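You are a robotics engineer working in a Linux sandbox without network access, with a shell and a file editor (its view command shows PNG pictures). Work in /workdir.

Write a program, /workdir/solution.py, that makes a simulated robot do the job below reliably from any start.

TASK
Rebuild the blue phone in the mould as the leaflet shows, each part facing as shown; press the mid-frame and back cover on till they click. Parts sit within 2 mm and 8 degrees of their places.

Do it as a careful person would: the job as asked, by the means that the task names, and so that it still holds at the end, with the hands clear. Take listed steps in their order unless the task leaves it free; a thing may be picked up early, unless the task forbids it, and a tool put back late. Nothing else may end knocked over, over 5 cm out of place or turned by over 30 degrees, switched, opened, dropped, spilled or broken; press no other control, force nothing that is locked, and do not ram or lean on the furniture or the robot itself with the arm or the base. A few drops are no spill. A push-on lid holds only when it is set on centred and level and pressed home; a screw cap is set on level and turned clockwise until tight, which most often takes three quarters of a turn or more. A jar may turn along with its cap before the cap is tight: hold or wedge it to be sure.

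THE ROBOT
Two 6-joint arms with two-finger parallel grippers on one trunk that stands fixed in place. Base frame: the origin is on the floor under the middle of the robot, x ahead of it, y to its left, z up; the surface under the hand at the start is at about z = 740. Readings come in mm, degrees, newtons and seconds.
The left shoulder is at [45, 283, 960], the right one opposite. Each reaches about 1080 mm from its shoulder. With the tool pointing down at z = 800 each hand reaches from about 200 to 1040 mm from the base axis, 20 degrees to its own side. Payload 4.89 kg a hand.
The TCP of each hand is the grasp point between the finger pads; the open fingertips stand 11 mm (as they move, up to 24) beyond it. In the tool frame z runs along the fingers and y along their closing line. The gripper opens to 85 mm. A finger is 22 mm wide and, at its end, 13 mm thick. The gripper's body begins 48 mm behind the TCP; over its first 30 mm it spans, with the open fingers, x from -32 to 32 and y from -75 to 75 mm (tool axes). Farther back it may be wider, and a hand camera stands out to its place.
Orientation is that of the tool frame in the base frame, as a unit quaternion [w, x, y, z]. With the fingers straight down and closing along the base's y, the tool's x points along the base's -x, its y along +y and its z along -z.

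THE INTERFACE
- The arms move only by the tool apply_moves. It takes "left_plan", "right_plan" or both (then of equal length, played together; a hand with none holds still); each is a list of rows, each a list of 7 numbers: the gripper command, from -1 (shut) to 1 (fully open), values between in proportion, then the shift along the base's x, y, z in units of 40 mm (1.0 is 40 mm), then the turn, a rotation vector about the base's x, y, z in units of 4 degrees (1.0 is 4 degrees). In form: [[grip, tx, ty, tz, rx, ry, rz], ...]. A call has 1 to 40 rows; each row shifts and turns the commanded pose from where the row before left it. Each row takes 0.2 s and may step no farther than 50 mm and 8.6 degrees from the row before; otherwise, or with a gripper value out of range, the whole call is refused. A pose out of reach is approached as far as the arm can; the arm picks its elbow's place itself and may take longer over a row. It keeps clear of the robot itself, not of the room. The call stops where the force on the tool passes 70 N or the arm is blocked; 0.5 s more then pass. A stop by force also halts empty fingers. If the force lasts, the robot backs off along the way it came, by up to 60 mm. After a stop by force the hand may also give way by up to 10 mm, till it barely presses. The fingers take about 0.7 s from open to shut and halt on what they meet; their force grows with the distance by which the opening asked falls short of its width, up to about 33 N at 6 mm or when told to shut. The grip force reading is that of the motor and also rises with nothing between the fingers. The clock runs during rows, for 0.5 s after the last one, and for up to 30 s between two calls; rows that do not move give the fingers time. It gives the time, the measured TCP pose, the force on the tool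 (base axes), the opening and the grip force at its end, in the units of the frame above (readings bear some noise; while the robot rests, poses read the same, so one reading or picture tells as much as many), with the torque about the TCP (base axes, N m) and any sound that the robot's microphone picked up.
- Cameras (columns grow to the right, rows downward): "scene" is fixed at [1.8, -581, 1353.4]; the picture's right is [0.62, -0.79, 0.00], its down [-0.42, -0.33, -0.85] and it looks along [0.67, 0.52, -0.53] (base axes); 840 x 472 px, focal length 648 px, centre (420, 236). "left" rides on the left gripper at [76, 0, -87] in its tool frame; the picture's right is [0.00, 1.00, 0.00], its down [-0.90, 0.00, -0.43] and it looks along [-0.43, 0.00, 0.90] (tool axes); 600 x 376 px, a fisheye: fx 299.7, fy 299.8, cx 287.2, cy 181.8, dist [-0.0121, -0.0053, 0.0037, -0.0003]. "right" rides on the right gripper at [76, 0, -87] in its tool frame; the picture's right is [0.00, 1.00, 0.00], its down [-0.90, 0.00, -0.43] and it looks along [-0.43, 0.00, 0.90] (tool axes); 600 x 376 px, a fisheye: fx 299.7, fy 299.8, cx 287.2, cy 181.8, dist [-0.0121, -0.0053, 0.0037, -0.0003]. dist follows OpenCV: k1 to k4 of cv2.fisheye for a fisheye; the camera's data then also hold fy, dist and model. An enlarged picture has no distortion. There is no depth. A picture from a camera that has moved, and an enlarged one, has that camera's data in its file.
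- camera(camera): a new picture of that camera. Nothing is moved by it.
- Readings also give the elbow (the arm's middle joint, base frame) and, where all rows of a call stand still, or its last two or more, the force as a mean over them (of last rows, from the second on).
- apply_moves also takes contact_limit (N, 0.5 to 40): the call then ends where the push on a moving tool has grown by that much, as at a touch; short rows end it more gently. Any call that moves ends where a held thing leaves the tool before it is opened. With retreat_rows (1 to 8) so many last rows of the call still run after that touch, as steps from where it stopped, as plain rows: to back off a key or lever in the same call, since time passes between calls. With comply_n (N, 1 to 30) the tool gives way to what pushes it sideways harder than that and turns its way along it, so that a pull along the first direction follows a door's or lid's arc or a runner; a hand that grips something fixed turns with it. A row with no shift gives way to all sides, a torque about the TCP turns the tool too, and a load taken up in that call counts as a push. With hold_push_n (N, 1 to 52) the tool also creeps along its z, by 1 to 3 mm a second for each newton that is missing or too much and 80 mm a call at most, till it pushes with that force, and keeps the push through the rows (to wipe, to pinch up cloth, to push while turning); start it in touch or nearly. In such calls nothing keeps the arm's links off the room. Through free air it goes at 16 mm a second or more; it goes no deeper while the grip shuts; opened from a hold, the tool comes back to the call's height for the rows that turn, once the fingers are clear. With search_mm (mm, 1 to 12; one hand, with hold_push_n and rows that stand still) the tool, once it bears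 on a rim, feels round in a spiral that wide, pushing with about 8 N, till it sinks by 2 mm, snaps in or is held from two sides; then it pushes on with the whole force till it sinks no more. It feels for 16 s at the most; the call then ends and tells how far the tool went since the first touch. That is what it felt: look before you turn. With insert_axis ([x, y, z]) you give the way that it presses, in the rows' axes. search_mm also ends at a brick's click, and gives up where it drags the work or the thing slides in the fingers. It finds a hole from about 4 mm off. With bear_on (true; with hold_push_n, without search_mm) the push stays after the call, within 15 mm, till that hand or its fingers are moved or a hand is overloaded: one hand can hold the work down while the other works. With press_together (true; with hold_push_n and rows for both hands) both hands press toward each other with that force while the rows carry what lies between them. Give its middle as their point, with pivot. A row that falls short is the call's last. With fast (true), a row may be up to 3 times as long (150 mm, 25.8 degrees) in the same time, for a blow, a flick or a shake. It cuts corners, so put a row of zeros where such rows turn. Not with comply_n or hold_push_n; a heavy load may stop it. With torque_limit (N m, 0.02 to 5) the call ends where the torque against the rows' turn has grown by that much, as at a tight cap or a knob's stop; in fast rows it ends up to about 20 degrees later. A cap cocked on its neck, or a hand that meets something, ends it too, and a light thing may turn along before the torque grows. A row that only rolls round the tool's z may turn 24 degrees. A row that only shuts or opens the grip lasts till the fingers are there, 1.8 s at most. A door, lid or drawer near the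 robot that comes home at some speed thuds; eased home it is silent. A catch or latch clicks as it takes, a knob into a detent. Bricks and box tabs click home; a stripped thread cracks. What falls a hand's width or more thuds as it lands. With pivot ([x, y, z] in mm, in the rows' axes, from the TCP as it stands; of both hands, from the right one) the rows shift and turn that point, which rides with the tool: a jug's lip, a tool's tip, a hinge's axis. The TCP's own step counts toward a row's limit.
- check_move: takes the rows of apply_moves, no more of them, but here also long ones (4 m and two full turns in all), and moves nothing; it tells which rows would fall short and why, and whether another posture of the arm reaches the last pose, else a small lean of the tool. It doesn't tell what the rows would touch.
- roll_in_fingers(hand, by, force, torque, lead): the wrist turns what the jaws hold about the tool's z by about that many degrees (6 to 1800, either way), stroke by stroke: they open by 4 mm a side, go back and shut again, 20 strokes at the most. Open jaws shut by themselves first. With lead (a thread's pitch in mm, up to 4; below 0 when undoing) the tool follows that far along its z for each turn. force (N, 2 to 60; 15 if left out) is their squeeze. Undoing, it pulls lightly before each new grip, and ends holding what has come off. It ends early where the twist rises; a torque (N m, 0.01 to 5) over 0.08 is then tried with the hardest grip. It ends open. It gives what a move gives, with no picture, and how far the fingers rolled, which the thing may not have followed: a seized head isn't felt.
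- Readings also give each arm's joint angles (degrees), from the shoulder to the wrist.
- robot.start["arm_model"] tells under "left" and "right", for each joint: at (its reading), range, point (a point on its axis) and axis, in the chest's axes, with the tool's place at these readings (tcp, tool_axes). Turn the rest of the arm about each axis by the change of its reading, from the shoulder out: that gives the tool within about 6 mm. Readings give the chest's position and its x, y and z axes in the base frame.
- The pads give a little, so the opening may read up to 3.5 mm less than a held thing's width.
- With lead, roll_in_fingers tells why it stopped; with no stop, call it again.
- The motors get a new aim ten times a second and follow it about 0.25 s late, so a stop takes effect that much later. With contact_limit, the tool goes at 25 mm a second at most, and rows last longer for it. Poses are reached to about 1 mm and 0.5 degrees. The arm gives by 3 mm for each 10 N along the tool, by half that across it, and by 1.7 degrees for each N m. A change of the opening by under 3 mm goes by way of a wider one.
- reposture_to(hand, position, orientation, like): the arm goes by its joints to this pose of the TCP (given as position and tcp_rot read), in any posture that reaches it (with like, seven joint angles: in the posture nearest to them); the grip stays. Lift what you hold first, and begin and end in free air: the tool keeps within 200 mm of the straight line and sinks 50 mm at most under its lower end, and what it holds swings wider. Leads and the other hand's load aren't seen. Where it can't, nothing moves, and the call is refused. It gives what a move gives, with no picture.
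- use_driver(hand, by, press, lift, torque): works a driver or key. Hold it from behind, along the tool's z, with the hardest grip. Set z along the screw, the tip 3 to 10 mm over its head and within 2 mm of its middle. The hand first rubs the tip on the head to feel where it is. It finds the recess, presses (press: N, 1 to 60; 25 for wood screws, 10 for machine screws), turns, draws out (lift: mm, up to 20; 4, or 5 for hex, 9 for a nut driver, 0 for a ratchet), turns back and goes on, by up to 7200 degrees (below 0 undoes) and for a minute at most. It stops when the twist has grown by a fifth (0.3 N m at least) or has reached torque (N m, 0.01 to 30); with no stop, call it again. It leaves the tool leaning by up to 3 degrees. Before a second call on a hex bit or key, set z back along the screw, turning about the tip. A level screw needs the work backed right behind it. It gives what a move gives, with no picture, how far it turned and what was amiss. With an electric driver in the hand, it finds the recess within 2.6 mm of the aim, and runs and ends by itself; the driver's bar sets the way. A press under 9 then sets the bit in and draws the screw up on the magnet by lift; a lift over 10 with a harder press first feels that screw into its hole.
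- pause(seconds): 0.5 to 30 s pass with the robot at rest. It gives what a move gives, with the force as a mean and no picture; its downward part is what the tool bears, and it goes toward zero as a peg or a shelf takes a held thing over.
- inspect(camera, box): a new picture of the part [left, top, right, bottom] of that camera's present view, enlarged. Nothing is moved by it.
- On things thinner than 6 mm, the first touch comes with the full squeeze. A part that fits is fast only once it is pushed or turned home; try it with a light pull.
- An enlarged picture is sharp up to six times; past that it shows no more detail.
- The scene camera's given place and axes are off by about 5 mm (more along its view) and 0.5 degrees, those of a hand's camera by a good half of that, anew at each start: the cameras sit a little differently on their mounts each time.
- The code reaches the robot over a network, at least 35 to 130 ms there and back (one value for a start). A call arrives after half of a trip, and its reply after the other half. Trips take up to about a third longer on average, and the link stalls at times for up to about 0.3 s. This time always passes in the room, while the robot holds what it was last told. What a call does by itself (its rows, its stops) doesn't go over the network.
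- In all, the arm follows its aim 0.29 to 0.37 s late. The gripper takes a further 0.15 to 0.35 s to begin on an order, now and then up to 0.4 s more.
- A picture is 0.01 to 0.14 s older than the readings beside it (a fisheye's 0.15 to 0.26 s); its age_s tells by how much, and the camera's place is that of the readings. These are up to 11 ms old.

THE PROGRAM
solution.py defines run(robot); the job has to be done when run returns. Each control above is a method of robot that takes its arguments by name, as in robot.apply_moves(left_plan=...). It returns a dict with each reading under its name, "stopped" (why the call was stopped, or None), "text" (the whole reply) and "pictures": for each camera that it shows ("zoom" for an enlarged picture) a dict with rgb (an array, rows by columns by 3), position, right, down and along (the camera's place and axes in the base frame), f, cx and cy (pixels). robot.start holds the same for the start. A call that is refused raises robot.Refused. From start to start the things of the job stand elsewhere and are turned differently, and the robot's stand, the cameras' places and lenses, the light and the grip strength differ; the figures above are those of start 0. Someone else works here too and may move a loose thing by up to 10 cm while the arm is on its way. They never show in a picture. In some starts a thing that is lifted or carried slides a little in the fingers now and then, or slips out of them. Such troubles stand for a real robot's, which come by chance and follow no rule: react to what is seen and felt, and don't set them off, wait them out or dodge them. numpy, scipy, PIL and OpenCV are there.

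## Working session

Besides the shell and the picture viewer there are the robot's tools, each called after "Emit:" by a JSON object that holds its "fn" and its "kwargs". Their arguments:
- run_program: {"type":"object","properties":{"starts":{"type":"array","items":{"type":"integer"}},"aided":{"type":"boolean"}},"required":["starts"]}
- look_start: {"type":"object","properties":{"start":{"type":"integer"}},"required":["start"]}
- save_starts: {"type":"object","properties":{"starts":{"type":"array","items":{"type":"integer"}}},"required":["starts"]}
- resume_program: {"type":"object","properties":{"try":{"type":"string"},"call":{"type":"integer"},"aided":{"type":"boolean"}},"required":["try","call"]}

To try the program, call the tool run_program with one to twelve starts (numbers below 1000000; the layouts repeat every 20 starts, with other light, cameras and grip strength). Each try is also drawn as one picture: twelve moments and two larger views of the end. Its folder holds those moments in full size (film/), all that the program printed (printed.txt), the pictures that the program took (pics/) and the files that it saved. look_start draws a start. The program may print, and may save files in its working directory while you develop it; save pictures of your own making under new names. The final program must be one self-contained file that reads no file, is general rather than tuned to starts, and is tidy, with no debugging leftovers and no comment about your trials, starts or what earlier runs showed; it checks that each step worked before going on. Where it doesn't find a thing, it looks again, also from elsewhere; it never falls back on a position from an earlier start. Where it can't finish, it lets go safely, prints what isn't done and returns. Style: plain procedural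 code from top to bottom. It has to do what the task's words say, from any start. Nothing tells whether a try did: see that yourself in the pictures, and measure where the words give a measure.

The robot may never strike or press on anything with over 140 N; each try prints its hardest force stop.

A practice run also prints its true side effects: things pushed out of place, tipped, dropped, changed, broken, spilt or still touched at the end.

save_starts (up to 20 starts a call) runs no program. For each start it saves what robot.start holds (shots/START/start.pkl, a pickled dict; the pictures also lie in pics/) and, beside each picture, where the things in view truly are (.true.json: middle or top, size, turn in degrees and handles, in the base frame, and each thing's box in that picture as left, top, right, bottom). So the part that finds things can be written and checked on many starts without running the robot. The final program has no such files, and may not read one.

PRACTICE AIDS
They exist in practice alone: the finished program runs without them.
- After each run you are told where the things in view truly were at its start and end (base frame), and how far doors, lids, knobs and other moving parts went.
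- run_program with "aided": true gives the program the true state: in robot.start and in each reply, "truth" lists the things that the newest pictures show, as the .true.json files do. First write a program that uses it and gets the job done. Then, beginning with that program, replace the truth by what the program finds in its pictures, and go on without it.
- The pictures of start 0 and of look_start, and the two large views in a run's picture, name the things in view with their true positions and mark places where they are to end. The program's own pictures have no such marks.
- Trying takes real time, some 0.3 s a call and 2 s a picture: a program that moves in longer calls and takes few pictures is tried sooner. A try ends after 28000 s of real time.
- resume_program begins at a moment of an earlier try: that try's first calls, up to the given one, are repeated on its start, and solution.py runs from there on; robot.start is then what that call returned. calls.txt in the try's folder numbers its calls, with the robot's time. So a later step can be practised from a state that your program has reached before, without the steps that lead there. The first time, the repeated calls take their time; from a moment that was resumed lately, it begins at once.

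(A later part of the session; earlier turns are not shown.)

Emit:
{"fn": "run_program", "kwargs": {"starts": [14,15,16,17,18], "aided": true}}

```text
start 14: the program ran to its end; ended at 792 s after 425 calls; force stops 0; side effects: none; picture: runs/023_start14/film.png
truly, at the start (base frame, mm): pocketed screen frame middle [374.0, 16.0, 749.0], turned -46.0 degrees; blue logic board middle [423.0, -332.0, 742.0], turned 25.0 degrees; headphone jack module middle [598.0, -288.0, 745.0], turned -38.0 degrees; silver earpiece module middle [558.0, -106.0, 742.0], turned 173.0 degrees; square rear camera middle [472.0, -201.0, 746.0], turned -8.0 degrees; black and white loudspeaker middle [627.0, -57.0, 742.0], turned 179.0 degrees; green port board middle [358.0, -61.0, 742.0], turned -99.0 degrees; round vibration motor middle [606.0, -90.0, 742.0], turned -57.0 degrees; yellow-banded battery middle [510.0, -129.0, 748.0], turned -54.0 degrees; small mid-frame middle [418.0, 246.0, 745.0], turned -69.0 degrees; blue back cover middle [571.0, 99.0, 751.0], turned -80.0 degrees; leaflet middle [776.0, 0.0, 873.0], turned -91.0 degrees; orange narrow plug middle [427.0, 368.0, 743.0], turned -90.0 degrees; label feeder middle [411.0, -490.0, 777.0], turned -90.0 degrees; label middle [371.0, -490.0, 815.0], turned -90.0 degrees; orange wide plug middle [427.0, 432.0, 744.0], turned -90.0 degrees
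truly, at the end (base frame, mm): pocketed screen frame middle [490.0, -50.0, 759.0], turned -90.0 degrees; blue logic board middle [518.0, -50.0, 761.0], turned -90.0 degrees; headphone jack module middle [540.0, -30.0, 761.0], turned -90.0 degrees; silver earpiece module middle [542.0, -51.0, 761.0], turned 90.0 degrees; square rear camera middle [540.0, -69.0, 762.0], turned -90.0 degrees; black and white loudspeaker middle [443.0, -33.0, 761.0], turned -90.0 degrees; green port board middle [443.0, -53.0, 761.0], turned -90.0 degrees; round vibration motor middle [440.0, -70.0, 761.0], turned -45.0 degrees; yellow-banded battery middle [478.0, -50.0, 761.0], turned -90.0 degrees; small mid-frame middle [490.0, -50.0, 762.0], turned -90.0 degrees; blue back cover middle [490.0, -50.0, 763.0], turned -90.0 degrees; label middle [371.0, -490.0, 815.0], turned -90.0 degrees; label feeder middle [411.0, -490.0, 777.0], turned -90.0 degrees; mailer left back ear middle [429.0, -690.0, 741.0], turned to 0.0 degrees (shut 90.0, open 0.0); white narrow plug middle [427.0, 498.0, 743.0], turned -90.0 degrees; mailer left inner wall middle [345.0, -618.0, 741.0], turned to 0.0 degrees (shut 90.0, open 0.0)
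truly, parts that move: mailer left back ear turns from 90 (shut) to 0 (open) degrees: 0 at the start, 0 to 0 on the way, 0 at the end; mailer left inner wall turns from 90 (shut) to 0 (open) degrees: 0 at the start, 0 to 0 on the way, 0 at the end; mailer left wall top turns from 90 (shut) to 0 (open) degrees: 0 at the start, 0 to 0 on the way, 0 at the end
The phone is rebuilt.
calls 425 views 168 cpu 138

start 15: the program ran to its end; ended at 485 s after 182 calls; force stops 0; side effects: none; picture: runs/023_start15/film.png
truly, at the start (base frame, mm): pocketed screen frame middle [515.0, 55.0, 754.0], turned 155.0 degrees; blue logic board middle [574.0, -342.0, 742.0], turned 147.0 degrees; headphone jack module middle [575.0, 172.0, 745.0], turned 99.0 degrees; silver earpiece module middle [649.0, -333.0, 742.0], turned 3.0 degrees; square rear camera middle [576.0, -148.0, 746.0], turned 68.0 degrees; black and white loudspeaker middle [526.0, -117.0, 742.0], turned -83.0 degrees; green port board middle [541.0, -259.0, 745.0], turned 35.0 degrees; round vibration motor middle [684.0, -236.0, 742.0], turned 85.0 degrees; yellow-banded battery middle [437.0, 202.0, 751.0], turned 111.0 degrees; small mid-frame middle [423.0, -128.0, 748.0], turned -57.0 degrees; blue back cover middle [656.0, 34.0, 752.0], turned 144.0 degrees; orange narrow plug middle [477.0, 368.0, 743.0], turned -90.0 degrees; leaflet middle [842.0, -56.0, 873.0], turned -91.0 degrees; orange wide plug middle [477.0, 432.0, 744.0], turned -90.0 degrees; orange test lead middle [371.0, 400.0, 742.0]; label feeder middle [461.0, -490.0, 777.0], turned -90.0 degrees
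truly, at the end (base frame, mm): pocketed screen frame middle [545.0, 198.0, 751.0], turned -96.0 degrees; blue logic board middle [574.0, -342.0, 742.0], turned 147.0 degrees; headphone jack module middle [575.0, 172.0, 745.0], turned 99.0 degrees; silver earpiece module middle [649.0, -333.0, 742.0], turned 3.0 degrees; square rear camera middle [576.0, -148.0, 746.0], turned 68.0 degrees; black and white loudspeaker middle [526.0, -117.0, 742.0], turned -83.0 degrees; green port board middle [541.0, -259.0, 745.0], turned 35.0 degrees; round vibration motor middle [684.0, -236.0, 742.0], turned 85.0 degrees; yellow-banded battery middle [437.0, 202.0, 751.0], turned 111.0 degrees; small mid-frame middle [479.0, 80.0, 751.0], turned -90.0 degrees; blue back cover middle [461.0, -358.0, 744.0], turned -90.0 degrees; label middle [421.0, -490.0, 815.0], turned -90.0 degrees; label feeder middle [461.0, -490.0, 777.0], turned -90.0 degrees; mailer left inner wall middle [395.0, -618.0, 741.0], turned to 0.0 degrees (shut 90.0, open 0.0); mailer left wall top middle [395.0, -650.0, 741.0], turned to 0.0 degrees (shut 90.0, open 0.0); mailer left back ear middle [479.0, -690.0, 741.0], turned to 0.0 degrees (shut 90.0, open 0.0)
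truly, parts that move: mailer left inner wall turns from 90 (shut) to 0 (open) degrees: 0 at the start, 0 to 0 on the way, 0 at the end; mailer left wall top turns from 90 (shut) to 0 (open) degrees: 0 at the start, 0 to 0 on the way, 0 at the end; mailer left back ear turns from 90 (shut) to 0 (open) degrees: 0 at the start, 0 to 0 on the way, 0 at the end
Stopped: there is no room to grasp the screen frame. Not done: screen frame, logic board, camera, earpiece, jack, motor, port board, speaker, battery, mid-frame, back cover
calls 182 views 68 cpu 153

start 16: the program ran to its end; ended at 1035 s after 446 calls; force stops 0; side effects: none; picture: runs/023_start16/film.png
truly, at the start (base frame, mm): pocketed screen frame middle [381.0, 26.0, 750.0], turned -34.0 degrees; blue logic board middle [581.0, -94.0, 748.0], turned -114.0 degrees; headphone jack module middle [529.0, -212.0, 745.0], turned 104.0 degrees; silver earpiece module middle [637.0, -166.0, 742.0], turned 0.0 degrees; square rear camera middle [562.0, -340.0, 743.0], turned 178.0 degrees; black and white loudspeaker middle [486.0, -4.0, 751.0], turned -141.0 degrees; green port board middle [629.0, 0.0, 742.0], turned 30.0 degrees; round vibration motor middle [637.0, -118.0, 742.0], turned 109.0 degrees; yellow-banded battery middle [567.0, 132.0, 750.0], turned 140.0 degrees; small mid-frame middle [450.0, 237.0, 745.0], turned 65.0 degrees; blue back cover middle [415.0, -159.0, 750.0], turned 29.0 degrees; label middle [371.0, -490.0, 815.0], turned -90.0 degrees; label feeder middle [411.0, -490.0, 777.0], turned -90.0 degrees; leaflet middle [768.0, -103.0, 873.0], turned -87.0 degrees; orange narrow plug middle [427.0, 368.0, 743.0], turned -90.0 degrees; orange wide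 plug middle [427.0, 432.0, 744.0], turned -90.0 degrees
truly, at the end (base frame, mm): pocketed screen frame middle [490.0, -50.0, 759.0], turned -90.0 degrees; blue logic board middle [517.0, -50.0, 761.0], turned -90.0 degrees; headphone jack module middle [550.0, -140.0, 745.0], turned -136.0 degrees; silver earpiece module middle [541.0, -50.0, 761.0], turned 90.0 degrees; square rear camera middle [539.0, -69.0, 762.0], turned -90.0 degrees; black and white loudspeaker middle [573.0, 63.0, 745.0], turned -90.0 degrees; green port board middle [629.0, 0.0, 742.0], turned 30.0 degrees; round vibration motor middle [637.0, -118.0, 742.0], turned 109.0 degrees; yellow-banded battery middle [567.0, 132.0, 750.0], turned 140.0 degrees; small mid-frame middle [450.0, 237.0, 745.0], turned 65.0 degrees; blue back cover middle [435.0, -360.0, 744.0], turned -90.0 degrees; label middle [371.0, -490.0, 815.0], turned -90.0 degrees; label feeder middle [411.0, -490.0, 777.0], turned -90.0 degrees; white narrow plug middle [427.0, 498.0, 743.0], turned -90.0 degrees; mailer left back ear middle [429.0, -690.0, 741.0], turned to 0.0 degrees (shut 90.0, open 0.0); mailer left inner wall middle [345.0, -618.0, 741.0], turned to 0.0 degrees (shut 90.0, open 0.0)
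truly, parts that move: mailer left back ear turns from 90 (shut) to 0 (open) degrees: 0 at the start, 0 to 0 on the way, 0 at the end; mailer left inner wall turns from 90 (shut) to 0 (open) degrees: 0 at the start, 0 to 0 on the way, 0 at the end; mailer left wall top turns from 90 (shut) to 0 (open) degrees: 0 at the start, 0 to 0 on the way, 0 at the end; mailer left lid wing turns from 90 (shut) to 0 (open) degrees: 0 at the start, 0 to 0 on the way, 0 at the end
Stopped: the jack was not found. Not done: jack, motor, port board, speaker, battery, mid-frame, back cover
calls 446 views 177 cpu 313

start 17: the program ran to its end; ended at 798 s after 400 calls; force stops 0; side effects: none; picture: runs/023_start17/film.png
truly, at the start (base frame, mm): pocketed screen frame middle [607.0, -108.0, 748.0], turned -34.0 degrees; blue logic board middle [610.0, -249.0, 744.0], turned 4.0 degrees; headphone jack module middle [639.0, -333.0, 742.0], turned 27.0 degrees; silver earpiece module middle [620.0, -33.0, 742.0], turned 110.0 degrees; square rear camera middle [430.0, -320.0, 746.0], turned 33.0 degrees; black and white loudspeaker middle [459.0, -135.0, 751.0], turned 60.0 degrees; green port board middle [346.0, -246.0, 742.0], turned 101.0 degrees; round vibration motor middle [439.0, -248.0, 745.0], turned 144.0 degrees; yellow-banded battery middle [377.0, -3.0, 752.0], turned -133.0 degrees; small mid-frame middle [491.0, 140.0, 750.0], turned 175.0 degrees; blue back cover middle [571.0, 22.0, 755.0], turned -90.0 degrees; leaflet middle [782.0, -79.0, 873.0], turned -90.0 degrees; label middle [371.0, -540.0, 815.0], turned -90.0 degrees; label feeder middle [411.0, -540.0, 777.0], turned -90.0 degrees; mailer left inner wall middle [345.0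, -668.0, 741.0], turned to 0.0 degrees (shut 90.0, open 0.0); orange narrow plug middle [427.0, 318.0, 743.0], turned -90.0 degrees
truly, at the end (base frame, mm): pocketed screen frame middle [490.0, -100.0, 759.0], turned -90.0 degrees; blue logic board middle [518.0, -100.0, 761.0], turned -90.0 degrees; headphone jack module middle [540.0, -80.0, 761.0], turned -90.0 degrees; silver earpiece module middle [542.0, -100.0, 761.0], turned -90.0 degrees; square rear camera middle [541.0, -118.0, 762.0], turned -90.0 degrees; black and white loudspeaker middle [443.0, -83.0, 761.0], turned -90.0 degrees; green port board middle [443.0, -102.0, 761.0], turned -90.0 degrees; round vibration motor middle [439.0, -119.0, 761.0], turned -135.0 degrees; yellow-banded battery middle [478.0, -100.0, 761.0], turned -90.0 degrees; small mid-frame middle [490.0, -100.0, 762.0], turned -90.0 degrees; blue back cover middle [490.0, -100.0, 763.0], turned -90.0 degrees; label middle [371.0, -540.0, 815.0], turned -90.0 degrees; label feeder middle [411.0, -540.0, 777.0], turned -90.0 degrees; mailer left inner wall middle [345.0, -668.0, 741.0], turned to 0.0 degrees (shut 90.0, open 0.0); mailer left back ear middle [429.0, -740.0, 741.0], turned to 0.0 degrees (shut 90.0, open 0.0); mailer left wall top middle [345.0, -700.0, 741.0], turned to 0.0 degrees (shut 90.0, open 0.0)
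truly, parts that move: mailer left inner wall turns from 90 (shut) to 0 (open) degrees: 0 at the start, 0 to 0 on the way, 0 at the end; mailer left back ear turns from 90 (shut) to 0 (open) degrees: 0 at the start, 0 to 0 on the way, 0 at the end; mailer left wall top turns from 90 (shut) to 0 (open) degrees: 0 at the start, 0 to 0 on the way, 0 at the end; mailer left lid wing turns from 90 (shut) to 0 (open) degrees: 0 at the start, 0 to 0 on the way, 0 at the end
The phone is rebuilt.
calls 400 views 153 cpu 137

start 18: the program ran to its end; ended at 1186 s after 455 calls; force stops 0; side effects: none; picture: runs/023_start18/film.png
truly, at the start (base frame, mm): pocketed screen frame middle [370.0, 86.0, 751.0], turned -131.0 degrees; blue logic board middle [506.0, -141.0, 745.0], turned 123.0 degrees; headphone jack module middle [498.0, -295.0, 742.0], turned -144.0 degrees; silver earpiece module middle [474.0, 110.0, 745.0], turned 158.0 degrees; square rear camera middle [642.0, 39.0, 743.0], turned 11.0 degrees; black and white loudspeaker middle [370.0, -104.0, 742.0], turned -37.0 degrees; green port board middle [617.0, -110.0, 742.0], turned -158.0 degrees; round vibration motor middle [404.0, -134.0, 745.0], turned 53.0 degrees; yellow-banded battery middle [551.0, 315.0, 742.0], turned 63.0 degrees; small mid-frame middle [394.0, 305.0, 743.0], turned -95.0 degrees; blue back cover middle [582.0, 171.0, 752.0], turned 146.0 degrees; orange narrow plug middle [427.0, 418.0, 743.0], turned -90.0 degrees; leaflet middle [786.0, -48.0, 873.0], turned -86.0 degrees; label middle [371.0, -440.0, 815.0], turned -90.0 degrees; orange wide plug middle [427.0, 482.0, 744.0], turned -90.0 degrees; label feeder middle [411.0, -440.0, 777.0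], turned -90.0 degrees
truly, at the end (base frame, mm): pocketed screen frame middle [502.0, 7.0, 760.0], turned -83.0 degrees; blue logic board middle [529.0, 10.0, 763.0], turned -83.0 degrees; headphone jack module middle [548.0, 33.0, 764.0], turned -83.0 degrees; silver earpiece module middle [553.0, 13.0, 763.0], turned -83.0 degrees; square rear camera middle [554.0, -5.0, 764.0], turned -83.0 degrees; black and white loudspeaker middle [370.0, -104.0, 742.0], turned -37.0 degrees; green port board middle [617.0, -110.0, 742.0], turned -158.0 degrees; round vibration motor middle [455.0, -19.0, 761.0], turned 113.0 degrees; yellow-banded battery middle [551.0, 315.0, 742.0], turned 63.0 degrees; small mid-frame middle [394.0, 305.0, 743.0], turned -95.0 degrees; blue back cover middle [582.0, 171.0, 752.0], turned 146.0 degrees; label middle [371.0, -440.0, 815.0], turned -90.0 degrees; mailer left back ear middle [429.0, -640.0, 741.0], turned to 0.0 degrees (shut 90.0, open 0.0); white narrow plug middle [427.0, 548.0, 743.0], turned -90.0 degrees; label feeder middle [411.0, -440.0, 777.0], turned -90.0 degrees; mailer left lid wing middle [515.0, -652.0, 741.0], turned to 0.0 degrees (shut 90.0, open 0.0)
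truly, parts that move: mailer left back ear turns from 90 (shut) to 0 (open) degrees: 0 at the start, 0 to 0 on the way, 0 at the end; mailer left lid wing turns from 90 (shut) to 0 (open) degrees: 0 at the start, 0 to 0 on the way, 0 at the end; mailer left wall top turns from 90 (shut) to 0 (open) degrees: 0 at the start, 0 to 0 on the way, 0 at the end; mailer left inner wall turns from 90 (shut) to 0 (open) degrees: 0 at the start, 0 to 0 on the way, 0 at the end
Stopped: the motor could not be seated. Not done: motor, port board, speaker, battery, mid-frame, back cover
calls 455 views 155 cpu 340
```

```bash
cd /workdir && python summ.py 023; grep -v '^\[[0-9]*\]  *\(sightings\|stop\)' runs/023_start15/log.txt | tail -75 | cut -c1-210
```

```text
023_start14 | scree c 3 | logic c 6 | camer c 5 | earpi ind DRAG@181 | earpi ind unk | earpi 2 | jack 4 | motor c 7 ?[jack] | port 7 ?[jack] | speak 3 ?[jack] | batte 5 ?[jack] | mid-f 7 snap | back c 4 snap => The phone is rebuilt. calls 425 views 168 cpu 138

023_start15 | scree(aside) SLIP@96 | back(aside) | mid-f(aside) | scree SLIP@169 BRING0@169 ~scr ~scr ~scr | scree NOGRASP => Stopped: there is no room to grasp the screen frame. Not done: screen frame, logic board,  calls 182 views 68 cpu 153

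023_start16 | speak(aside) APPR@87 MISS@88 | speak(aside) | back(aside) APPR@112 MISS@113 | back(aside) | logic(aside) APPR@137 MISS@138 | logic(aside) | scree c 6 | logic c 4 | camer APPR@234 MISS@235 | camer unk | camer 8 | earpi unk | earpi 4 | jack SLIP@334 BRING0@334 ~jac ~jac ~jac ~jac ~jac ~jac ~jac ~jac ~jac ~jac ~jac ~jac ~jac ~jac ~jac ~jac ~jac ~jac ~jac ~jac ~jac ~jac ~jac ~jac ~jac ~jac => Stopped: the jack was not found. Not done: jack, motor, port board, speaker, battery, mid- calls 446 views 177 cpu 313

023_start17 | speak(aside) unk | scree(aside) | scree 6 | logic 2 | camer 3 | earpi 4 | jack 5 | motor 4 | port c 3 | speak 2 | batte 9 | mid-f 4 snap | back c 2 snap => The phone is rebuilt. calls 400 views 153 cpu 137

023_start18 | scree(aside) | scree NOGRASP DRAG@128 | scree 2 | logic 3 | camer 2 | earpi 4 | jack 3 | motor APPR@238 MISS@239 ~mot ~mot | motor 6 ?[motor] ?[motor] | motor ind APPR@287 MISS@288 | motor ind SLIP@299 MISS@302 | motor ind MISS@316 ~mot ~mot | motor ind APPR@323 MISS@324 ~mot | motor ind SLIP@335 MISS@338 ~mot | motor ind MISS@352 ~mot | motor ind MISS@366 ~mot | motor ind MISS@380 ~mot | motor ind APPR@389 MISS@390 ~mot | motor ind APPR@399 MISS@400 ~mot | motor ind MISS@414 ~mot | motor ind MISS@428 ~mot | motor ind SLIP@439 MISS@442 ~mot | motor ind APPR@449 MISS@450 ~mot => Stopped: the motor could not be seated. Not done: motor, port board, speaker, battery, mid calls 455 views 155 cpu 340

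[86] ==== move_part screen frame False clock 261.6
[86] choose_grasp right screen frame ('width 56.0 pitch 0.0 slide 0.0 rise 0.0 bite 4.0 length 18.9 grounded 0.0 cramp 0.0 leaflet 0.0 flush 0.0 cost 12.9', 'INDIRECT', 'wrist 29 lean 10')
[86] choose_drag right screen frame ('cost 17.5', array([-8.99, 15.59,  0.  ]), array([0. , 4. , 1.7]))
[88] touch short 0.0
[89]     hover v 39 screen frame s0.95 c0.76 [-0.83 -0.49  1.78 -0.26  0.1   0.32] ([515.0, 55.0, 754.0], 155.0, 10)
[91] touch short 0.0
[91] approach True
[93]     watch v 40 screen frame s0.93 c0.72 [-0.38 -0.12  0.17 -0.58  0.96  0.31] 
[95]     watch v 41 screen frame s0.93 c0.75 [ 0.01  0.   -0.01 -0.   -0.04  0.  ] 
[95] pick screen frame (True, array([ 0.1 , -0.24,  0.2 , -1.18,  0.29, 90.33])) 53.000000000000114 55.9 7.9
[96] lay_down screen frame [-305.44    8.37   30.9 ] False
[103]   recognise v 42 screen frame s0.92 c0.85 [551.32 250.23 744.37] yaw -96.8 tilt 0.1 ([550.0, 250.0, 743.0], -97.0, 0)
[103] find screen frame [551.32 250.24 742.03] yaw -96.8 tilt 0.0 ([550.0, 250.0, 743.0], -97.0, 0) cpu 116
[103] ==== move_part back cover False clock 304.5
[103] choose_grasp left back cover ('width 58.4 pitch 0.0 slide 0.0 rise 2.2 bite 6.2 length 18.0 grounded 0.0 cramp 0.0 leaflet 0.0 flush 0.0 cost 13.1', 'INDIRECT', 'wrist 76 lean 9')
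[103] choose_drag left back cover ('cost 17.4', array([ 9.01, 15.59,  0.  ]), array([0.  , 0.  , 5.44]))
[105] touch short 0.0
[106]     hover v 44 back cover s0.79 c0.58 [0.28 0.29 1.27 0.41 0.21 0.04] ([656.0, 34.0, 752.0], 144.0, 9)
[108] touch short 0.0
[108] approach True
[110]     watch v 45 back cover s0.72 c0.50 [ 0.18  0.63 -0.14  0.4   0.07  0.01] 
[112]     watch v 46 back cover s0.78 c0.50 [-0.   -0.15 -0.    0.07  0.04  0.02] 
[112] pick back cover (True, array([-0.47,  0.11, -2.33,  0.33,  0.46, 90.05])) 55.40000000000015 59.5 20.4
[114] touch short 5.3
[114] lay_down back cover [309.83 -80.26  13.91] True
[121]   recognise v 47 back cover s0.81 c0.54 [ 459.78 -356.72  745.97] yaw -90.2 tilt 1.3 ([461.0, -358.0, 744.0], -90.0, 0)
[121] find back cover [ 459.68 -357.02  744.25] yaw -90.0 tilt 0.0 ([461.0, -358.0, 744.0], -90.0, 0) cpu 126
[121] ==== move_part mid-frame False clock 353.8
[121] choose_grasp right mid-frame ('width 56.0 pitch 0.0 slide 0.0 rise 1.2 bite 4.7 length 18.9 grounded 0.0 cramp 0.0 leaflet 0.0 flush 0.0 cost 12.4', 'INDIRECT', 'wrist 10 lean 4')
[121] choose_drag right mid-frame ('cost 16.6', array([-8.99, 15.59,  0.  ]), array([0.  , 0.  , 3.54]))
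[123] touch short 0.0
[124]     hover v 49 mid-frame s0.89 c0.88 [-0.87 -0.33  0.59  0.01  0.29  0.08] ([423.0, -128.0, 748.0], -57.0, 4)
[126] touch short 0.0
[126] approach True
[128]     watch v 50 mid-frame s0.87 c0.83 [ 0.66 -0.71 -0.21  0.    0.03  0.06] 
[130]     watch v 51 mid-frame s0.86 c0.81 [-0.01  0.04 -0.01  0.04  0.02  0.  ] 
[130] pick mid-frame (True, array([ -0.7 ,  -0.58,  -1.45,   0.1 ,   0.  , -89.94])) 53.00000000000006 56.0 12.8
[132] touch short 4.4
[132] lay_down mid-frame [-130.63  -59.28   23.89] True
[138]   recognise v 52 mid-frame s0.93 c0.91 [479.29  81.21 750.37] yaw -90.0 tilt 6.5 ([479.0, 80.0, 751.0], -90.0, 7)
[138] find mid-frame [479.29  81.21 750.89] yaw -90.0 tilt 6.5 ([479.0, 80.0, 751.0], -90.0, 7) cpu 134
[140] touch short 5.0
[141]     gauge_fingertips v 54 mould s0.97 c0.88 [ 0.28 -0.86  0.92  0.15  0.05 -0.38] 
[143] touch short 4.4
[144]     gauge_fingertips v 55 mould s0.97 c0.89 [ 1.34 -0.34  0.3   0.16  0.04 -0.37] 
[146] touch short 4.9
[147]     gauge_fingertips v 56 mould s0.96 c0.88 [ 0.11 -0.89  0.83  0.15  0.04 -0.38] 
[148] gauge_fingertips right [ 76.65   1.17 -87.09 -20.25 -20.08  88.35]
[151] touch short 5.5
[152]     gauge_fingertips v 57 mould s0.92 c0.83 [-1.87 -0.22  1.45 -0.2  -0.04  0.13] 
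[154] touch short 5.4
[155]     gauge_fingertips v 58 mould s0.94 c0.83 [-1.5  -0.48  1.54 -0.18 -0.01  0.12] 
[157] touch short 6.1
[158]     gauge_fingertips v 59 mould s0.93 c0.83 [-1.57 -0.78  2.3  -0.2   0.02  0.13] 
[159] gauge_fingertips left [ 74.97   0.95 -83.54 -19.56 -19.92  88.39]
[159] ==== move_part screen frame True clock 426.7
[159] choose_grasp left screen frame ('width 56.0 pitch 0.0 slide 24.0 rise 0.0 bite 4.0 length 18.9 grounded 1.0 cramp 1.1 leaflet 0.0 flush 1.0 cost 5.0', 'direct', 'wrist -2 lean 0')
[161] touch short 0.0
[162]     hover v 60 screen frame s0.90 c0.77 [-1.64 -1.33 -0.1  -0.24  0.02  0.36] ([550.0, 250.0, 743.0], -97.0, 0)
[164] touch short 1.8
[164] approach True
[166]     watch v 61 screen frame s0.86 c0.64 [-0.1  -0.85  0.21 -0.23  0.01  0.1 ] 
[168]     watch v 62 screen frame s0.87 c0.66 [ 0.    0.04 -0.05  0.04 -0.06 -0.01] 
[168] pick screen frame (np.True_, array([ 23.18,   0.15,   0.15,  -0.19,   0.1 , -89.91])) 53.00000000000006 56.3 11.5
[169] bring_to_seat screen frame False True False height 18.6
[175]   recognise v 63 screen frame s0.13 c0.19 [562.74   2.64 747.38] yaw -46.7 tilt 61.0 ([545.0, 198.0, 751.0], -96.0, 16)
[175]   recognise v 63 screen frame s0.49 c0.58 [562.74  -0.72 747.87] yaw 90.8 tilt 131.5 ([545.0, 198.0, 751.0], -96.0, 16)
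[181]   recognise v 66 screen frame s0.16 c0.15 [550.06  -0.44 744.37] yaw 90.0 tilt 11.3 ([545.0, 198.0, 751.0], -96.0, 16)
[181]   recognise v 66 screen frame s0.56 c0.67 [550.91  -2.67 745.53] yaw -90.9 tilt 118.7 ([545.0, 198.0, 751.0], -96.0, 16)
[181] find screen frame [550.91  -2.67 745.53] yaw -90.9 tilt 118.7 ([545.0, 198.0, 751.0], -96.0, 16) cpu 151
[181]       dev move_part screen frame side 91.82 h -41.74..17.02 [ -45.39   10.21   -9.39    0.19 -118.74   -2.48]
[181] ==== move_part screen frame True clock 472.1
[181] choose_grasp left screen frame None
[181] choose_drag left screen frame None
[182] END [('screen frame', ([545.0, 198.0, 751.0], -96.0, 16)), ('logic board', ([574.0, -342.0, 742.0], 147.0, 0)), ('camera', ([576.0, -148.0, 746.0], 68.0, 0)), ('earpiece', ([649.0, -333.0, 742.0], 3.0, 0)
```

View /workdir/runs/023_start15/film.png

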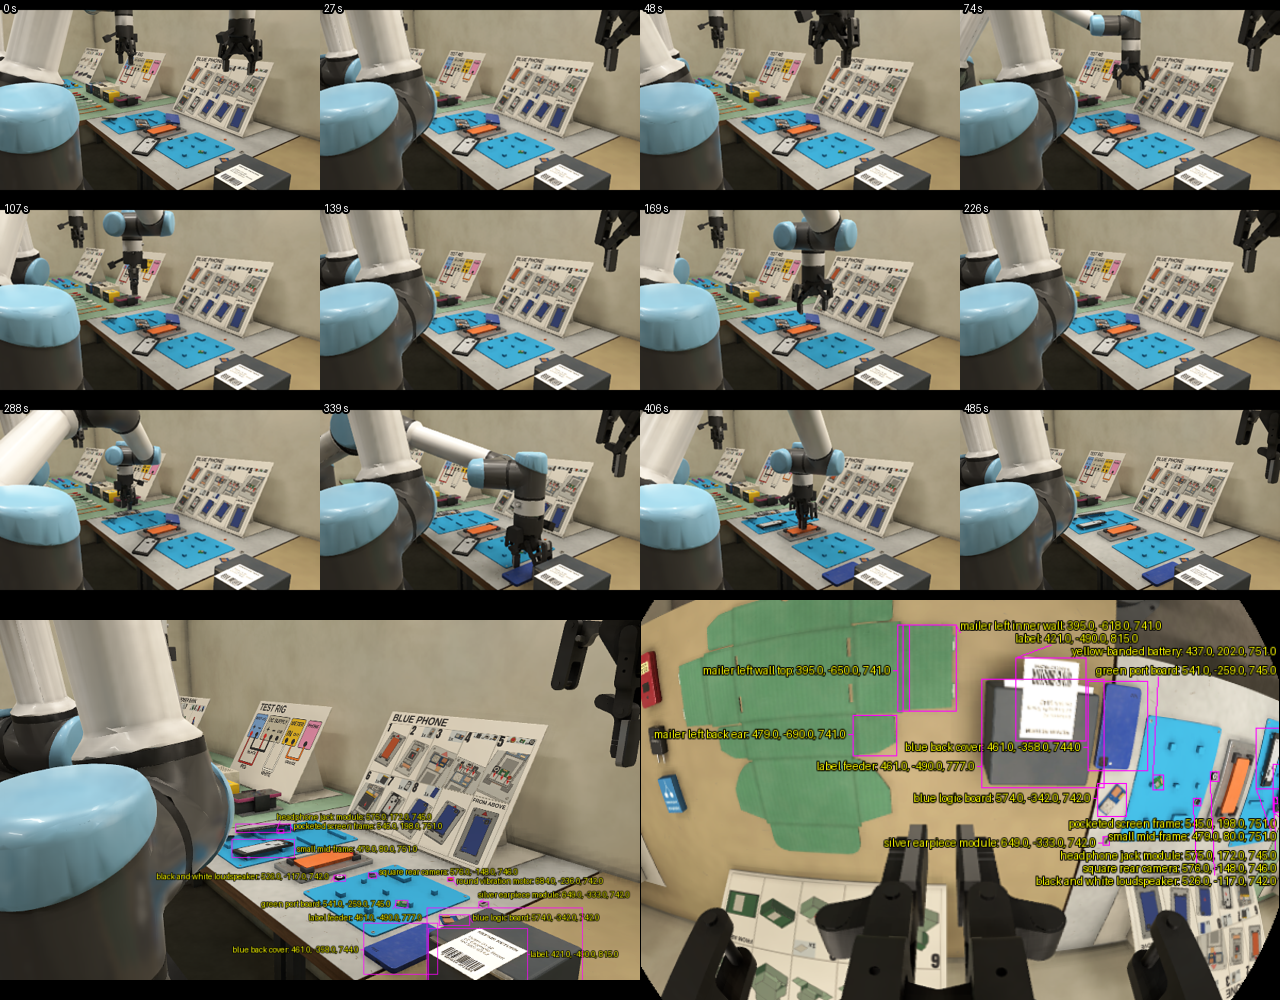

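```bash
cd /workdir && awk -F'[][]' '$2>=320' runs/023_start16/log.txt | cut -c1-200 | head -60; echo; awk -F'[][]' '$2>=232 && $2<=325' runs/023_start18/log.txt | cut -c1-220
```

```text
[324]     misplaced v 121 screen frame s0.86 c0.81 [ 0.05 -0.36  0.51  0.22 -0.13 -0.01] ([490.0, -50.0, 759.0], -90.0, 0)
[324]       dev misplaced screen frame side 0.58 h 0.22..0.80 [ 0.26 -0.45  0.51  0.22 -0.13  0.07]
[324]     misplaced v 121 logic board s0.78 c0.84 [-0.01 -0.71  0.04  1.24 -0.67  0.15] ([517.0, -50.0, 761.0], -90.0, 0)
[324]       dev misplaced logic board side 0.53 h -0.53..0.61 [-0.06 -0.35  0.04  1.24 -0.67  0.16]
[324]     misplaced v 121 camera s0.75 c0.75 [ 0.14 -0.45  0.51  2.72  0.21 -0.41] ([539.0, -69.0, 762.0], -90.0, 0)
[324]       dev misplaced camera side 0.35 h 0.20..0.81 [ 0.08 -0.09  0.51  2.72  0.21 -0.4 ]
[324]     misplaced v 121 earpiece s0.94 c0.84 [-0.17  0.33 -0.61 -1.03 -0.4   0.36] ([541.0, -50.0, 761.0], 90.0, 0)
[324]       dev misplaced earpiece side 0.19 h -0.74..-0.49 [-0.11 -0.03 -0.61 -1.03 -0.4   0.37]
[324] misplaced []
[324] ==== move_part jack True clock 684.1
[324] choose_grasp right jack ('width 9.0 pitch 0.0 slide 0.0 rise 0.0 bite 4.2 length 11.4 grounded 1.0 cramp 0.0 leaflet 0.0 flush 1.0 cost 5.7', 'direct', 'wrist 5 lean 0')
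[326] touch short 0.0
[327]     hover v 123 jack s0.72 c0.69 [ 1.48 -0.52 -0.13 -0.22  0.03  0.41] ([529.0, -212.0, 745.0], 104.0, 0)
[329]    stop touch g stopped in row 11 (right hand): the force on the tool changed by as much as was asked; the commanded pose now  [0.2, 0.3, 0.4]
[329] touch short 2.5
[329] approach True
[331]     watch v 124 jack s0.55 c0.58 [-0.64 -1.23 -0.    0.12 -0.04 -0.07] 
[333]     watch v 125 jack s0.64 c0.48 [ 0.01 -0.01 -0.    0.13 -0.09 -0.08] 
[333] pick jack (np.True_, array([ 1.22, -0.62, -0.  ,  0.3 ,  0.1 , 89.85])) 6.000000000000057 9.0 7.6
[334]    stop travel take_to stopped in row 16 (right hand): the held thing left the tool; the commanded pose is now the measured one [-0.2, 0.4, 0.2]
[334] bring_to_seat jack False True False height 16.1
[340]   recognise v 126 jack s0.23 c0.34 [539.95 -80.35 753.11] yaw 21.3 tilt 56.2 ([550.0, -140.0, 745.0], -136.0, 180)
[340]   recognise v 126 jack s0.33 c0.60 [544.41 -80.21 744.82] yaw 158.9 tilt 120.4 ([550.0, -140.0, 745.0], -136.0, 180)
[342] sightings jack 180 [[554.0, -67.0, 751.0], [544.0, -18.0, 750.0], [441.0, -81.0, 746.0]]
[346]   recognise v 129 jack s0.24 c0.08 [540.22 -52.13 762.16] yaw -62.1 tilt 58.2 ([550.0, -140.0, 745.0], -136.0, 180)
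[346]   recognise v 129 jack s0.40 c0.17 [543.91 -55.16 769.59] yaw 176.5 tilt 87.5 ([550.0, -140.0, 745.0], -136.0, 180)
[350]   recognise v 131 jack s0.17 c0.27 [536.23 -31.7  781.19] yaw -153.3 tilt 42.5 ([550.0, -140.0, 745.0], -136.0, 180)
[350]   recognise v 131 jack s0.39 c0.15 [542.84 -18.57 763.22] yaw -56.2 tilt 65.7 ([550.0, -140.0, 745.0], -136.0, 180)
[354]   recognise v 133 jack s0.23 c0.23 [447.49 -76.34 763.79] yaw 131.5 tilt 56.0 ([550.0, -140.0, 745.0], -136.0, 180)
[354]   recognise v 133 jack s0.35 c0.40 [446.32 -81.79 755.46] yaw -82.6 tilt 97.6 ([550.0, -140.0, 745.0], -136.0, 180)
[372] sightings jack 180 [[434.0, -79.0, 742.0], [503.0, -372.0, 745.0], [554.0, -36.0, 738.0]]
[376]   recognise v 143 jack s0.22 c0.24 [432.66 -74.82 761.3 ] yaw -89.4 tilt 52.2 ([550.0, -140.0, 745.0], -136.0, 180)
[376]   recognise v 143 jack s0.36 c-0.03 [430.67 -74.3  764.22] yaw -154.2 tilt 124.3 ([550.0, -140.0, 745.0], -136.0, 180)
[380]   recognise v 145 jack s0.24 c0.22 [ 499.66 -375.93  735.19] yaw 91.9 tilt 58.5 ([550.0, -140.0, 745.0], -136.0, 180)
[380]   recognise v 145 jack s0.30 c0.25 [ 500.31 -374.26  742.92] yaw 92.1 tilt 89.9 ([550.0, -140.0, 745.0], -136.0, 180)
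[384]   recognise v 147 jack s0.35 c0.38 [549.94 -37.83 753.93] yaw -5.0 tilt 70.5 ([550.0, -140.0, 745.0], -136.0, 180)
[384]   recognise v 147 jack s0.26 c0.24 [549.49 -40.16 754.99] yaw 0.9 tilt 68.0 ([550.0, -140.0, 745.0], -136.0, 180)
[402] sightings jack 180 [[539.0, -18.0, 741.0], [431.0, -60.0, 744.0], [551.0, -30.0, 750.0]]
[406]   recognise v 157 jack s0.34 c0.13 [542.54 -35.39 758.13] yaw 174.5 tilt 33.7 ([550.0, -140.0, 745.0], -136.0, 180)
[406]   recognise v 157 jack s0.52 c0.29 [548.6  -32.11 754.57] yaw 128.4 tilt 113.4 ([550.0, -140.0, 745.0], -136.0, 180)
[410]   recognise v 159 jack s0.33 c0.34 [450.14 -66.37 755.48] yaw 99.3 tilt 41.8 ([550.0, -140.0, 745.0], -136.0, 180)
[410]   recognise v 159 jack s0.33 c0.12 [439.41 -81.59 751.  ] yaw -176.9 tilt 91.0 ([550.0, -140.0, 745.0], -136.0, 180)
[414]   recognise v 161 jack s0.54 c0.12 [539.45 -49.6  758.46] yaw 0.4 tilt 20.7 ([550.0, -140.0, 745.0], -136.0, 180)
[414]   recognise v 161 jack s0.75 c0.26 [548.85 -39.63 750.95] yaw 177.4 tilt 108.8 ([550.0, -140.0, 745.0], -136.0, 180)
[432] sightings jack 180 [[435.0, -22.0, 746.0], [396.0, 273.0, 744.0], [549.0, -23.0, 746.0]]
[436]   recognise v 171 jack s0.00 c0.00 [448.65 -31.41 740.1 ] yaw -22.0 tilt 50.6 ([550.0, -140.0, 745.0], -136.0, 180)
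[436]   recognise v 171 jack s0.38 c0.43 [441.61 -25.7  753.03] yaw -89.5 tilt 64.2 ([550.0, -140.0, 745.0], -136.0, 180)
[441]   recognise v 173 jack s0.16 c0.30 [408.84 274.71 751.72] yaw 66.0 tilt 13.3 ([550.0, -140.0, 745.0], -136.0, 180)
[441]   recognise v 173 jack s0.39 c0.34 [418.68 267.87 745.94] yaw 154.6 tilt 174.9 ([550.0, -140.0, 745.0], -136.0, 180)
[445]   recognise v 175 jack s0.25 c0.23 [542.98 -40.82 763.02] yaw 171.8 tilt 58.4 ([550.0, -140.0, 745.0], -136.0, 180)
[445]   recognise v 175 jack s0.27 c0.39 [541.43 -19.05 758.81] yaw 111.7 tilt 71.8 ([550.0, -140.0, 745.0], -136.0, 180)
[446] END [('screen frame', ([490.0, -50.0, 759.0], -90.0, 0)), ('logic board', ([517.0, -50.0, 761.0], -90.0, 0)), ('camera', ([539.0, -69.0, 762.0], -90.0, 0)), ('earpiece', ([541.0, -50.0, 761.0], 

[235]     misplaced v 90 screen frame s0.87 c0.88 [ 0.01 -0.05  0.58  0.03 -0.11 -0.01] ([490.0, 0.0, 759.0], -90.0, 0)
[235]       dev misplaced screen frame side 0.62 h 0.49..0.66 [-0.4   0.4   0.58  0.03 -0.11 -0.05]
[235]     misplaced v 90 logic board s0.77 c0.81 [-0.01 -0.05  0.1   0.35 -0.65 -0.5 ] ([518.0, 1.0, 761.0], -90.0, 0)
[235]       dev misplaced logic board side 0.30 h -0.25..0.46 [-0.03 -0.    0.1   0.35 -0.65 -0.5 ]
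[235]     misplaced v 90 camera s0.78 c0.72 [ 0.31 -0.08  0.42  0.48 -0.1   0.24] ([540.0, -19.0, 762.0], -90.0, 0)
[235]       dev misplaced camera side 0.32 h 0.36..0.48 [ 0.29 -0.04  0.42  0.48 -0.1   0.24]
[235]     misplaced v 90 earpiece s0.97 c0.84 [ 0.05 -0.19 -0.6   1.59 -0.14 -0.86] ([541.0, 0.0, 761.0], -91.0, 0)
[235]       dev misplaced earpiece side 0.38 h -0.74..-0.47 [ 0.03 -0.15 -0.6   1.59 -0.14 -0.86]
[235]     misplaced v 90 jack s0.77 c0.83 [-0.38  0.31 -0.08 -0.69  0.69  0.  ] ([540.0, 21.0, 761.0], -90.0, 0)
[235]       dev misplaced jack side 0.53 h -0.21..0.04 [-0.39  0.35 -0.08 -0.69  0.69  0.01]
[235] misplaced []
[235] ==== move_part motor True clock 535.6
[235] choose_grasp right motor ('width 9.5 pitch 0.0 slide 0.0 rise 0.0 bite 3.5 length 3.6 grounded 1.0 cramp 0.0 leaflet 0.0 flush 1.0 cost 2.3', 'direct', 'wrist -6 lean 0')
[237] touch short 0.0
[238]     hover v 92 motor s0.00 c-0.76 [-0. -0.  0.  0. -0. -0.] ([450.0, -196.0, 745.0], 29.0, 0)
[238] approach False
[239] pick motor None 14.52557954216735 14.7 0.1
[243]   recognise v 93 motor s0.00 c-0.68 [ 404.81 -144.54  741.97] yaw 148.2 tilt 55.8 ([450.0, -196.0, 745.0], 29.0, 0)
[243]   recognise v 93 motor s0.35 c0.11 [ 384.07 -148.37  732.1 ] yaw 15.4 tilt 105.5 ([450.0, -196.0, 745.0], 29.0, 0)
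[245] sightings motor 180 [[452.0, -197.0, 736.0], [443.0, -29.0, 745.0], [369.0, -104.0, 743.0]]
[249]   recognise v 96 motor s0.79 c0.76 [ 449.22 -195.37  742.83] yaw 120.9 tilt 0.7 ([450.0, -196.0, 745.0], 29.0, 0)
[249] find motor [ 449.26 -195.41  744.76] yaw 120.7 tilt 0.0 ([450.0, -196.0, 745.0], 29.0, 0) cpu 139
[249] ==== move_part motor True clock 573.5
[249] choose_grasp right motor ('width 9.5 pitch 0.0 slide -1.7 rise 0.0 bite 3.5 length 3.6 grounded 1.0 cramp 0.0 leaflet 0.0 flush 1.0 cost 2.5', 'direct', 'wrist -13 lean 0')
[251] touch short 0.0
[252]     hover v 98 motor s0.86 c0.68 [ 0.11  0.21  0.11  0.05 -0.06  0.21] ([450.0, -196.0, 745.0], 29.0, 0)
[254]    stop touch g stopped in row 11 (right hand): the force on the tool changed by as much as was asked; the commanded pose now  [0.6, -0.8, 0.5]
[254] touch short 3.8
[254] approach True
[256]     watch v 99 motor s0.61 c0.47 [ 0.29 -1.11 -0.    0.11  0.34  0.15] 
[258]     watch v 100 motor s0.59 c0.46 [-0.07 -0.01  0.    0.13  0.32 -0.04] 
[258] pick motor (np.True_, array([ -0.84,   0.68,  -0.  ,  -0.55,   0.66, 120.1 ])) 6.5255795421674065 10.4 21.8
[260]     watch v 101 motor s0.69 c0.48 [ 0.06 -0.02 -0.    0.08  0.32  0.22] 
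[260]     bring_to_seat v 101 screen frame s0.86 c0.56 [-1.25 -1.44  2.16  0.06 -0.07  0.17] 
[260]       dev bring_to_seat motor side 1.92 h 7.08..7.12 [-1.9   0.28  7.1   0.06  0.22 -0.  ]
[262]     watch v 102 motor s0.74 c0.53 [-0.05  0.04  0.    0.07  0.34  0.07] 
[262]     bring_to_seat v 102 screen frame s0.85 c0.38 [-0.77 -1.84  1.62 -0.09 -0.03  0.14] 
[262]       dev bring_to_seat motor side 0.80 h 0.12..0.21 [-0.32 -0.72  0.16  0.03  0.51  0.05]
[264]     watch v 103 motor s0.73 c0.49 [-0.01 -0.    0.    0.07  0.33  0.1 ] 
[264]     bring_to_seat v 103 screen frame s0.81 c0.39 [-0.49 -1.85  1.91 -0.01 -0.04  0.13] 
[264]       dev bring_to_seat motor side 0.84 h -0.44..-0.36 [-0.18 -0.81 -0.4   0.12  0.48  0.12]
[266]     watch v 104 motor s0.75 c0.53 [-0.01 -0.01  0.    0.1   0.33  0.07] 
[266]     bring_to_seat v 104 screen frame s0.84 c0.49 [ 0.16 -1.25  1.32 -0.07  0.03  0.05] 
[266]       dev bring_to_seat motor side 1.16 h -0.26..-0.14 [ 0.79 -0.76 -0.2   0.21  0.74  0.22]
[268]     watch v 105 motor s0.76 c0.53 [0.01 0.   0.   0.09 0.3  0.  ] 
[268]     bring_to_seat v 105 screen frame s0.90 c0.50 [ 0.37 -1.28  0.76 -0.11  0.06 -0.01] 
[268]       dev bring_to_seat motor side 1.10 h -0.07..0.08 [ 0.74 -0.72  0.    0.25  0.91  0.22]
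[270]     watch v 106 motor s0.75 c0.49 [-0.01 -0.    0.    0.08  0.28  0.01] 
[270]     bring_to_seat v 106 screen frame s0.82 c0.41 [-0.47 -1.37  1.19  0.01  0.12 -0.04] 
[270]       dev bring_to_seat motor side 0.23 h -0.47..-0.32 [-0.06  0.2  -0.39  0.38  0.85  0.19]
[270] bring_to_seat motor True True True height 3.8
[276]     misplaced v 107 screen frame s0.86 c0.85 [ 0.02  0.    0.56  0.03 -0.08  0.03] ([490.0, 0.0, 759.0], -90.0, 0)
[276]       dev misplaced screen frame side 0.56 h 0.50..0.63 [-0.38  0.4   0.56  0.03 -0.08 -0.01]
[276]     misplaced v 107 logic board s0.76 c0.80 [-0.02 -0.04  0.11  0.28 -0.54 -0.38] ([518.0, 1.0, 761.0], -90.0, 0)
[276]       dev misplaced logic board side 0.28 h -0.18..0.40 [-0.03 -0.04  0.11  0.28 -0.54 -0.41]
[276]     misplaced v 107 camera s0.76 c0.69 [ 0.29 -0.04  0.42  0.38  0.04  0.23] ([540.0, -19.0, 762.0], -90.0, 0)
[276]       dev misplaced camera side 0.33 h 0.38..0.47 [ 0.29 -0.05  0.42  0.38  0.04  0.2 ]
[276]     misplaced v 107 earpiece s0.97 c0.82 [ 0.03 -0.15 -0.6   1.61 -0.07 -0.77] ([541.0, 0.0, 761.0], -91.0, 0)
[276]       dev misplaced earpiece side 0.38 h -0.73..-0.48 [ 0.04 -0.15 -0.6   1.61 -0.07 -0.8 ]
[276]     misplaced v 107 jack s0.74 c0.83 [-0.45  0.37  0.    0.06  1.54 -0.23] ([540.0, 21.0, 761.0], -90.0, 0)
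[276]       dev misplaced jack side 0.62 h -0.12..0.13 [-0.44  0.38  0.    0.06  1.54 -0.26]
[276]     misplaced v 107 motor s0.86 c0.87 [-0.71  1.34  1.02  9.33  3.42  1.73] ([440.0, -21.0, 762.0], 57.0, 17)
[276]       dev misplaced motor side 1.61 h 0.14..1.84 [-0.67  1.3   1.02  9.33  3.42  1.7 ]
[276] misplaced ['motor']
[280]     misplaced v 109 motor s0.87 c0.83 [-0.73  1.61  1.01 14.73  3.2   0.92] ([440.0, -21.0, 762.0], 57.0, 17)
[280]       dev misplaced motor side 1.88 h -0.34..2.25 [-0.69  1.57  1.01 14.73  3.19  0.89]
[280] misplaced ['motor']
[284]   recognise v 111 motor s0.86 c0.89 [439.25 -21.75 759.64] yaw 36.4 tilt 15.4 ([440.0, -21.0, 762.0], 57.0, 17)
[284] find motor [439.31 -21.25 760.16] yaw 38.6 tilt 0.0 ([440.0, -21.0, 762.0], 57.0, 17) cpu 144
[284] ==== move_part motor True clock 631.1
[284] choose_grasp right motor ('width 9.5 pitch 0.0 slide 0.0 rise 1.5 bite 2.0 length 4.5 grounded 1.0 cramp 0.0 leaflet 0.0 flush 0.0 cost 16.1', 'INDIRECT', 'wrist 6 lean 0')
[284] choose_drag right motor ('cost 22.7', array([2.01, 3.46, 0.  ]), array([0.  , 0.  , 1.76]))
[286] touch short 0.0
[287]     hover v 113 motor s0.39 c0.56 [-0.04 -0.21  0.09 -0.2   0.17 -0.43] ([440.0, -21.0, 762.0], 57.0, 17)
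[287] approach False
[288] pick motor None 14.485978769846042 14.9 0.0
[292]   recognise v 114 motor s0.87 c0.84 [439.39 -21.44 761.91] yaw -148.5 tilt 15.5 ([440.0, -21.0, 762.0], 57.0, 17)
[292] find motor [439.51 -21.36 760.16] yaw -150.2 tilt 0.0 ([440.0, -21.0, 762.0], 57.0, 17) cpu 156
[292] ==== move_part motor True clock 658.2
[292] choose_grasp right motor ('width 9.5 pitch 0.0 slide 0.0 rise 1.5 bite 2.0 length 3.6 grounded 1.0 cramp 0.0 leaflet 0.0 flush 0.0 cost 16.7', 'INDIRECT', 'wrist -78 lean 0')
[292] choose_drag right motor ('cost 23.2', array([2.01, 3.46, 0.  ]), array([0.  , 0.  , 1.76]))
[294] touch short 0.0
[295]     hover v 116 motor s0.48 c0.62 [-1.21  0.44  0.1   0.24 -0.21 -0.13] ([440.0, -21.0, 762.0], 57.0, 17)
[297]    stop touch g stopped in row 11 (right hand): the force on the tool changed by as much as was asked; the commanded pose now  [-0.2, -0.5, -0.1]
[297] touch short 3.7
[297] approach True
[299]    stop pick g stopped in row 3 (right hand): the held thing left the tool; the commanded pose is now the measured one [-0.1, 0.3, 1.1]
[302] pick motor None 14.525579542167407 14.8 0.0
[306]   recognise v 117 motor s0.92 c0.88 [447.38 -19.6  760.11] yaw 90.6 tilt 2.0 ([447.0, -19.0, 761.0], 65.0, 1)
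[306] find motor [447.38 -19.6  760.33] yaw 90.6 tilt 2.0 ([447.0, -19.0, 761.0], 65.0, 1) cpu 163
[306] ==== move_part motor True clock 692.1
[306] choose_grasp right motor ('width 9.5 pitch 0.0 slide 0.0 rise 1.5 bite 2.0 length 4.5 grounded 1.0 cramp 0.0 leaflet 0.0 flush 0.0 cost 16.8', 'INDIRECT', 'wrist 58 lean 2')
[306] choose_drag right motor None
[308] touch short 0.0
[309]     hover v 119 motor s0.91 c0.79 [-0.29  0.15  0.01  0.26 -0.03 -0.22] ([447.0, -19.0, 761.0], 65.0, 1)
[311]    stop touch g stopped in row 11 (right hand): the force on the tool changed by as much as was asked; the commanded pose now  [-0.3, 0.1, -0.1]
[311] touch short 4.0
[311] approach True
[316] pick motor None 14.485978769846042 14.8 0.0
[320]   recognise v 120 motor s0.00 c0.00 [435.35 -13.46 739.23] yaw -11.2 tilt 57.8 ([448.0, -20.0, 762.0], 93.0, 163)
[320]   recognise v 120 motor s0.51 c0.49 [448.51 -19.8  763.26] yaw 44.3 tilt 143.2 ([448.0, -20.0, 762.0], 93.0, 163)
[320] find motor [448.51 -19.8  762.65] yaw 44.3 tilt 143.2 ([448.0, -20.0, 762.0], 93.0, 163) cpu 174
[320] ==== move_part motor True clock 727.1
[320] choose_grasp right motor ('width 9.5 pitch 105.0 slide -9.9 rise 1.5 bite 1.8 length 0.9 grounded 1.0 cramp 0.0 leaflet 0.0 flush 0.0 cost 26.5', 'INDIRECT', 'wrist 120 lean 38')
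[320] choose_drag right motor ('cost 47.1', array([-0.01, -4.  ,  0.  ]), array([0. , 0. , 4.3]))
[322] touch short 0.0
[323]     hover v 122 motor s0.23 c-0.12 [ 1.71 -1.06  0.2   0.28  0.08 -0.15] ([448.0, -20.0, 762.0], 93.0, 163)
[323] approach False
[324] pick motor None 14.525579542167378 14.5 0.0
```

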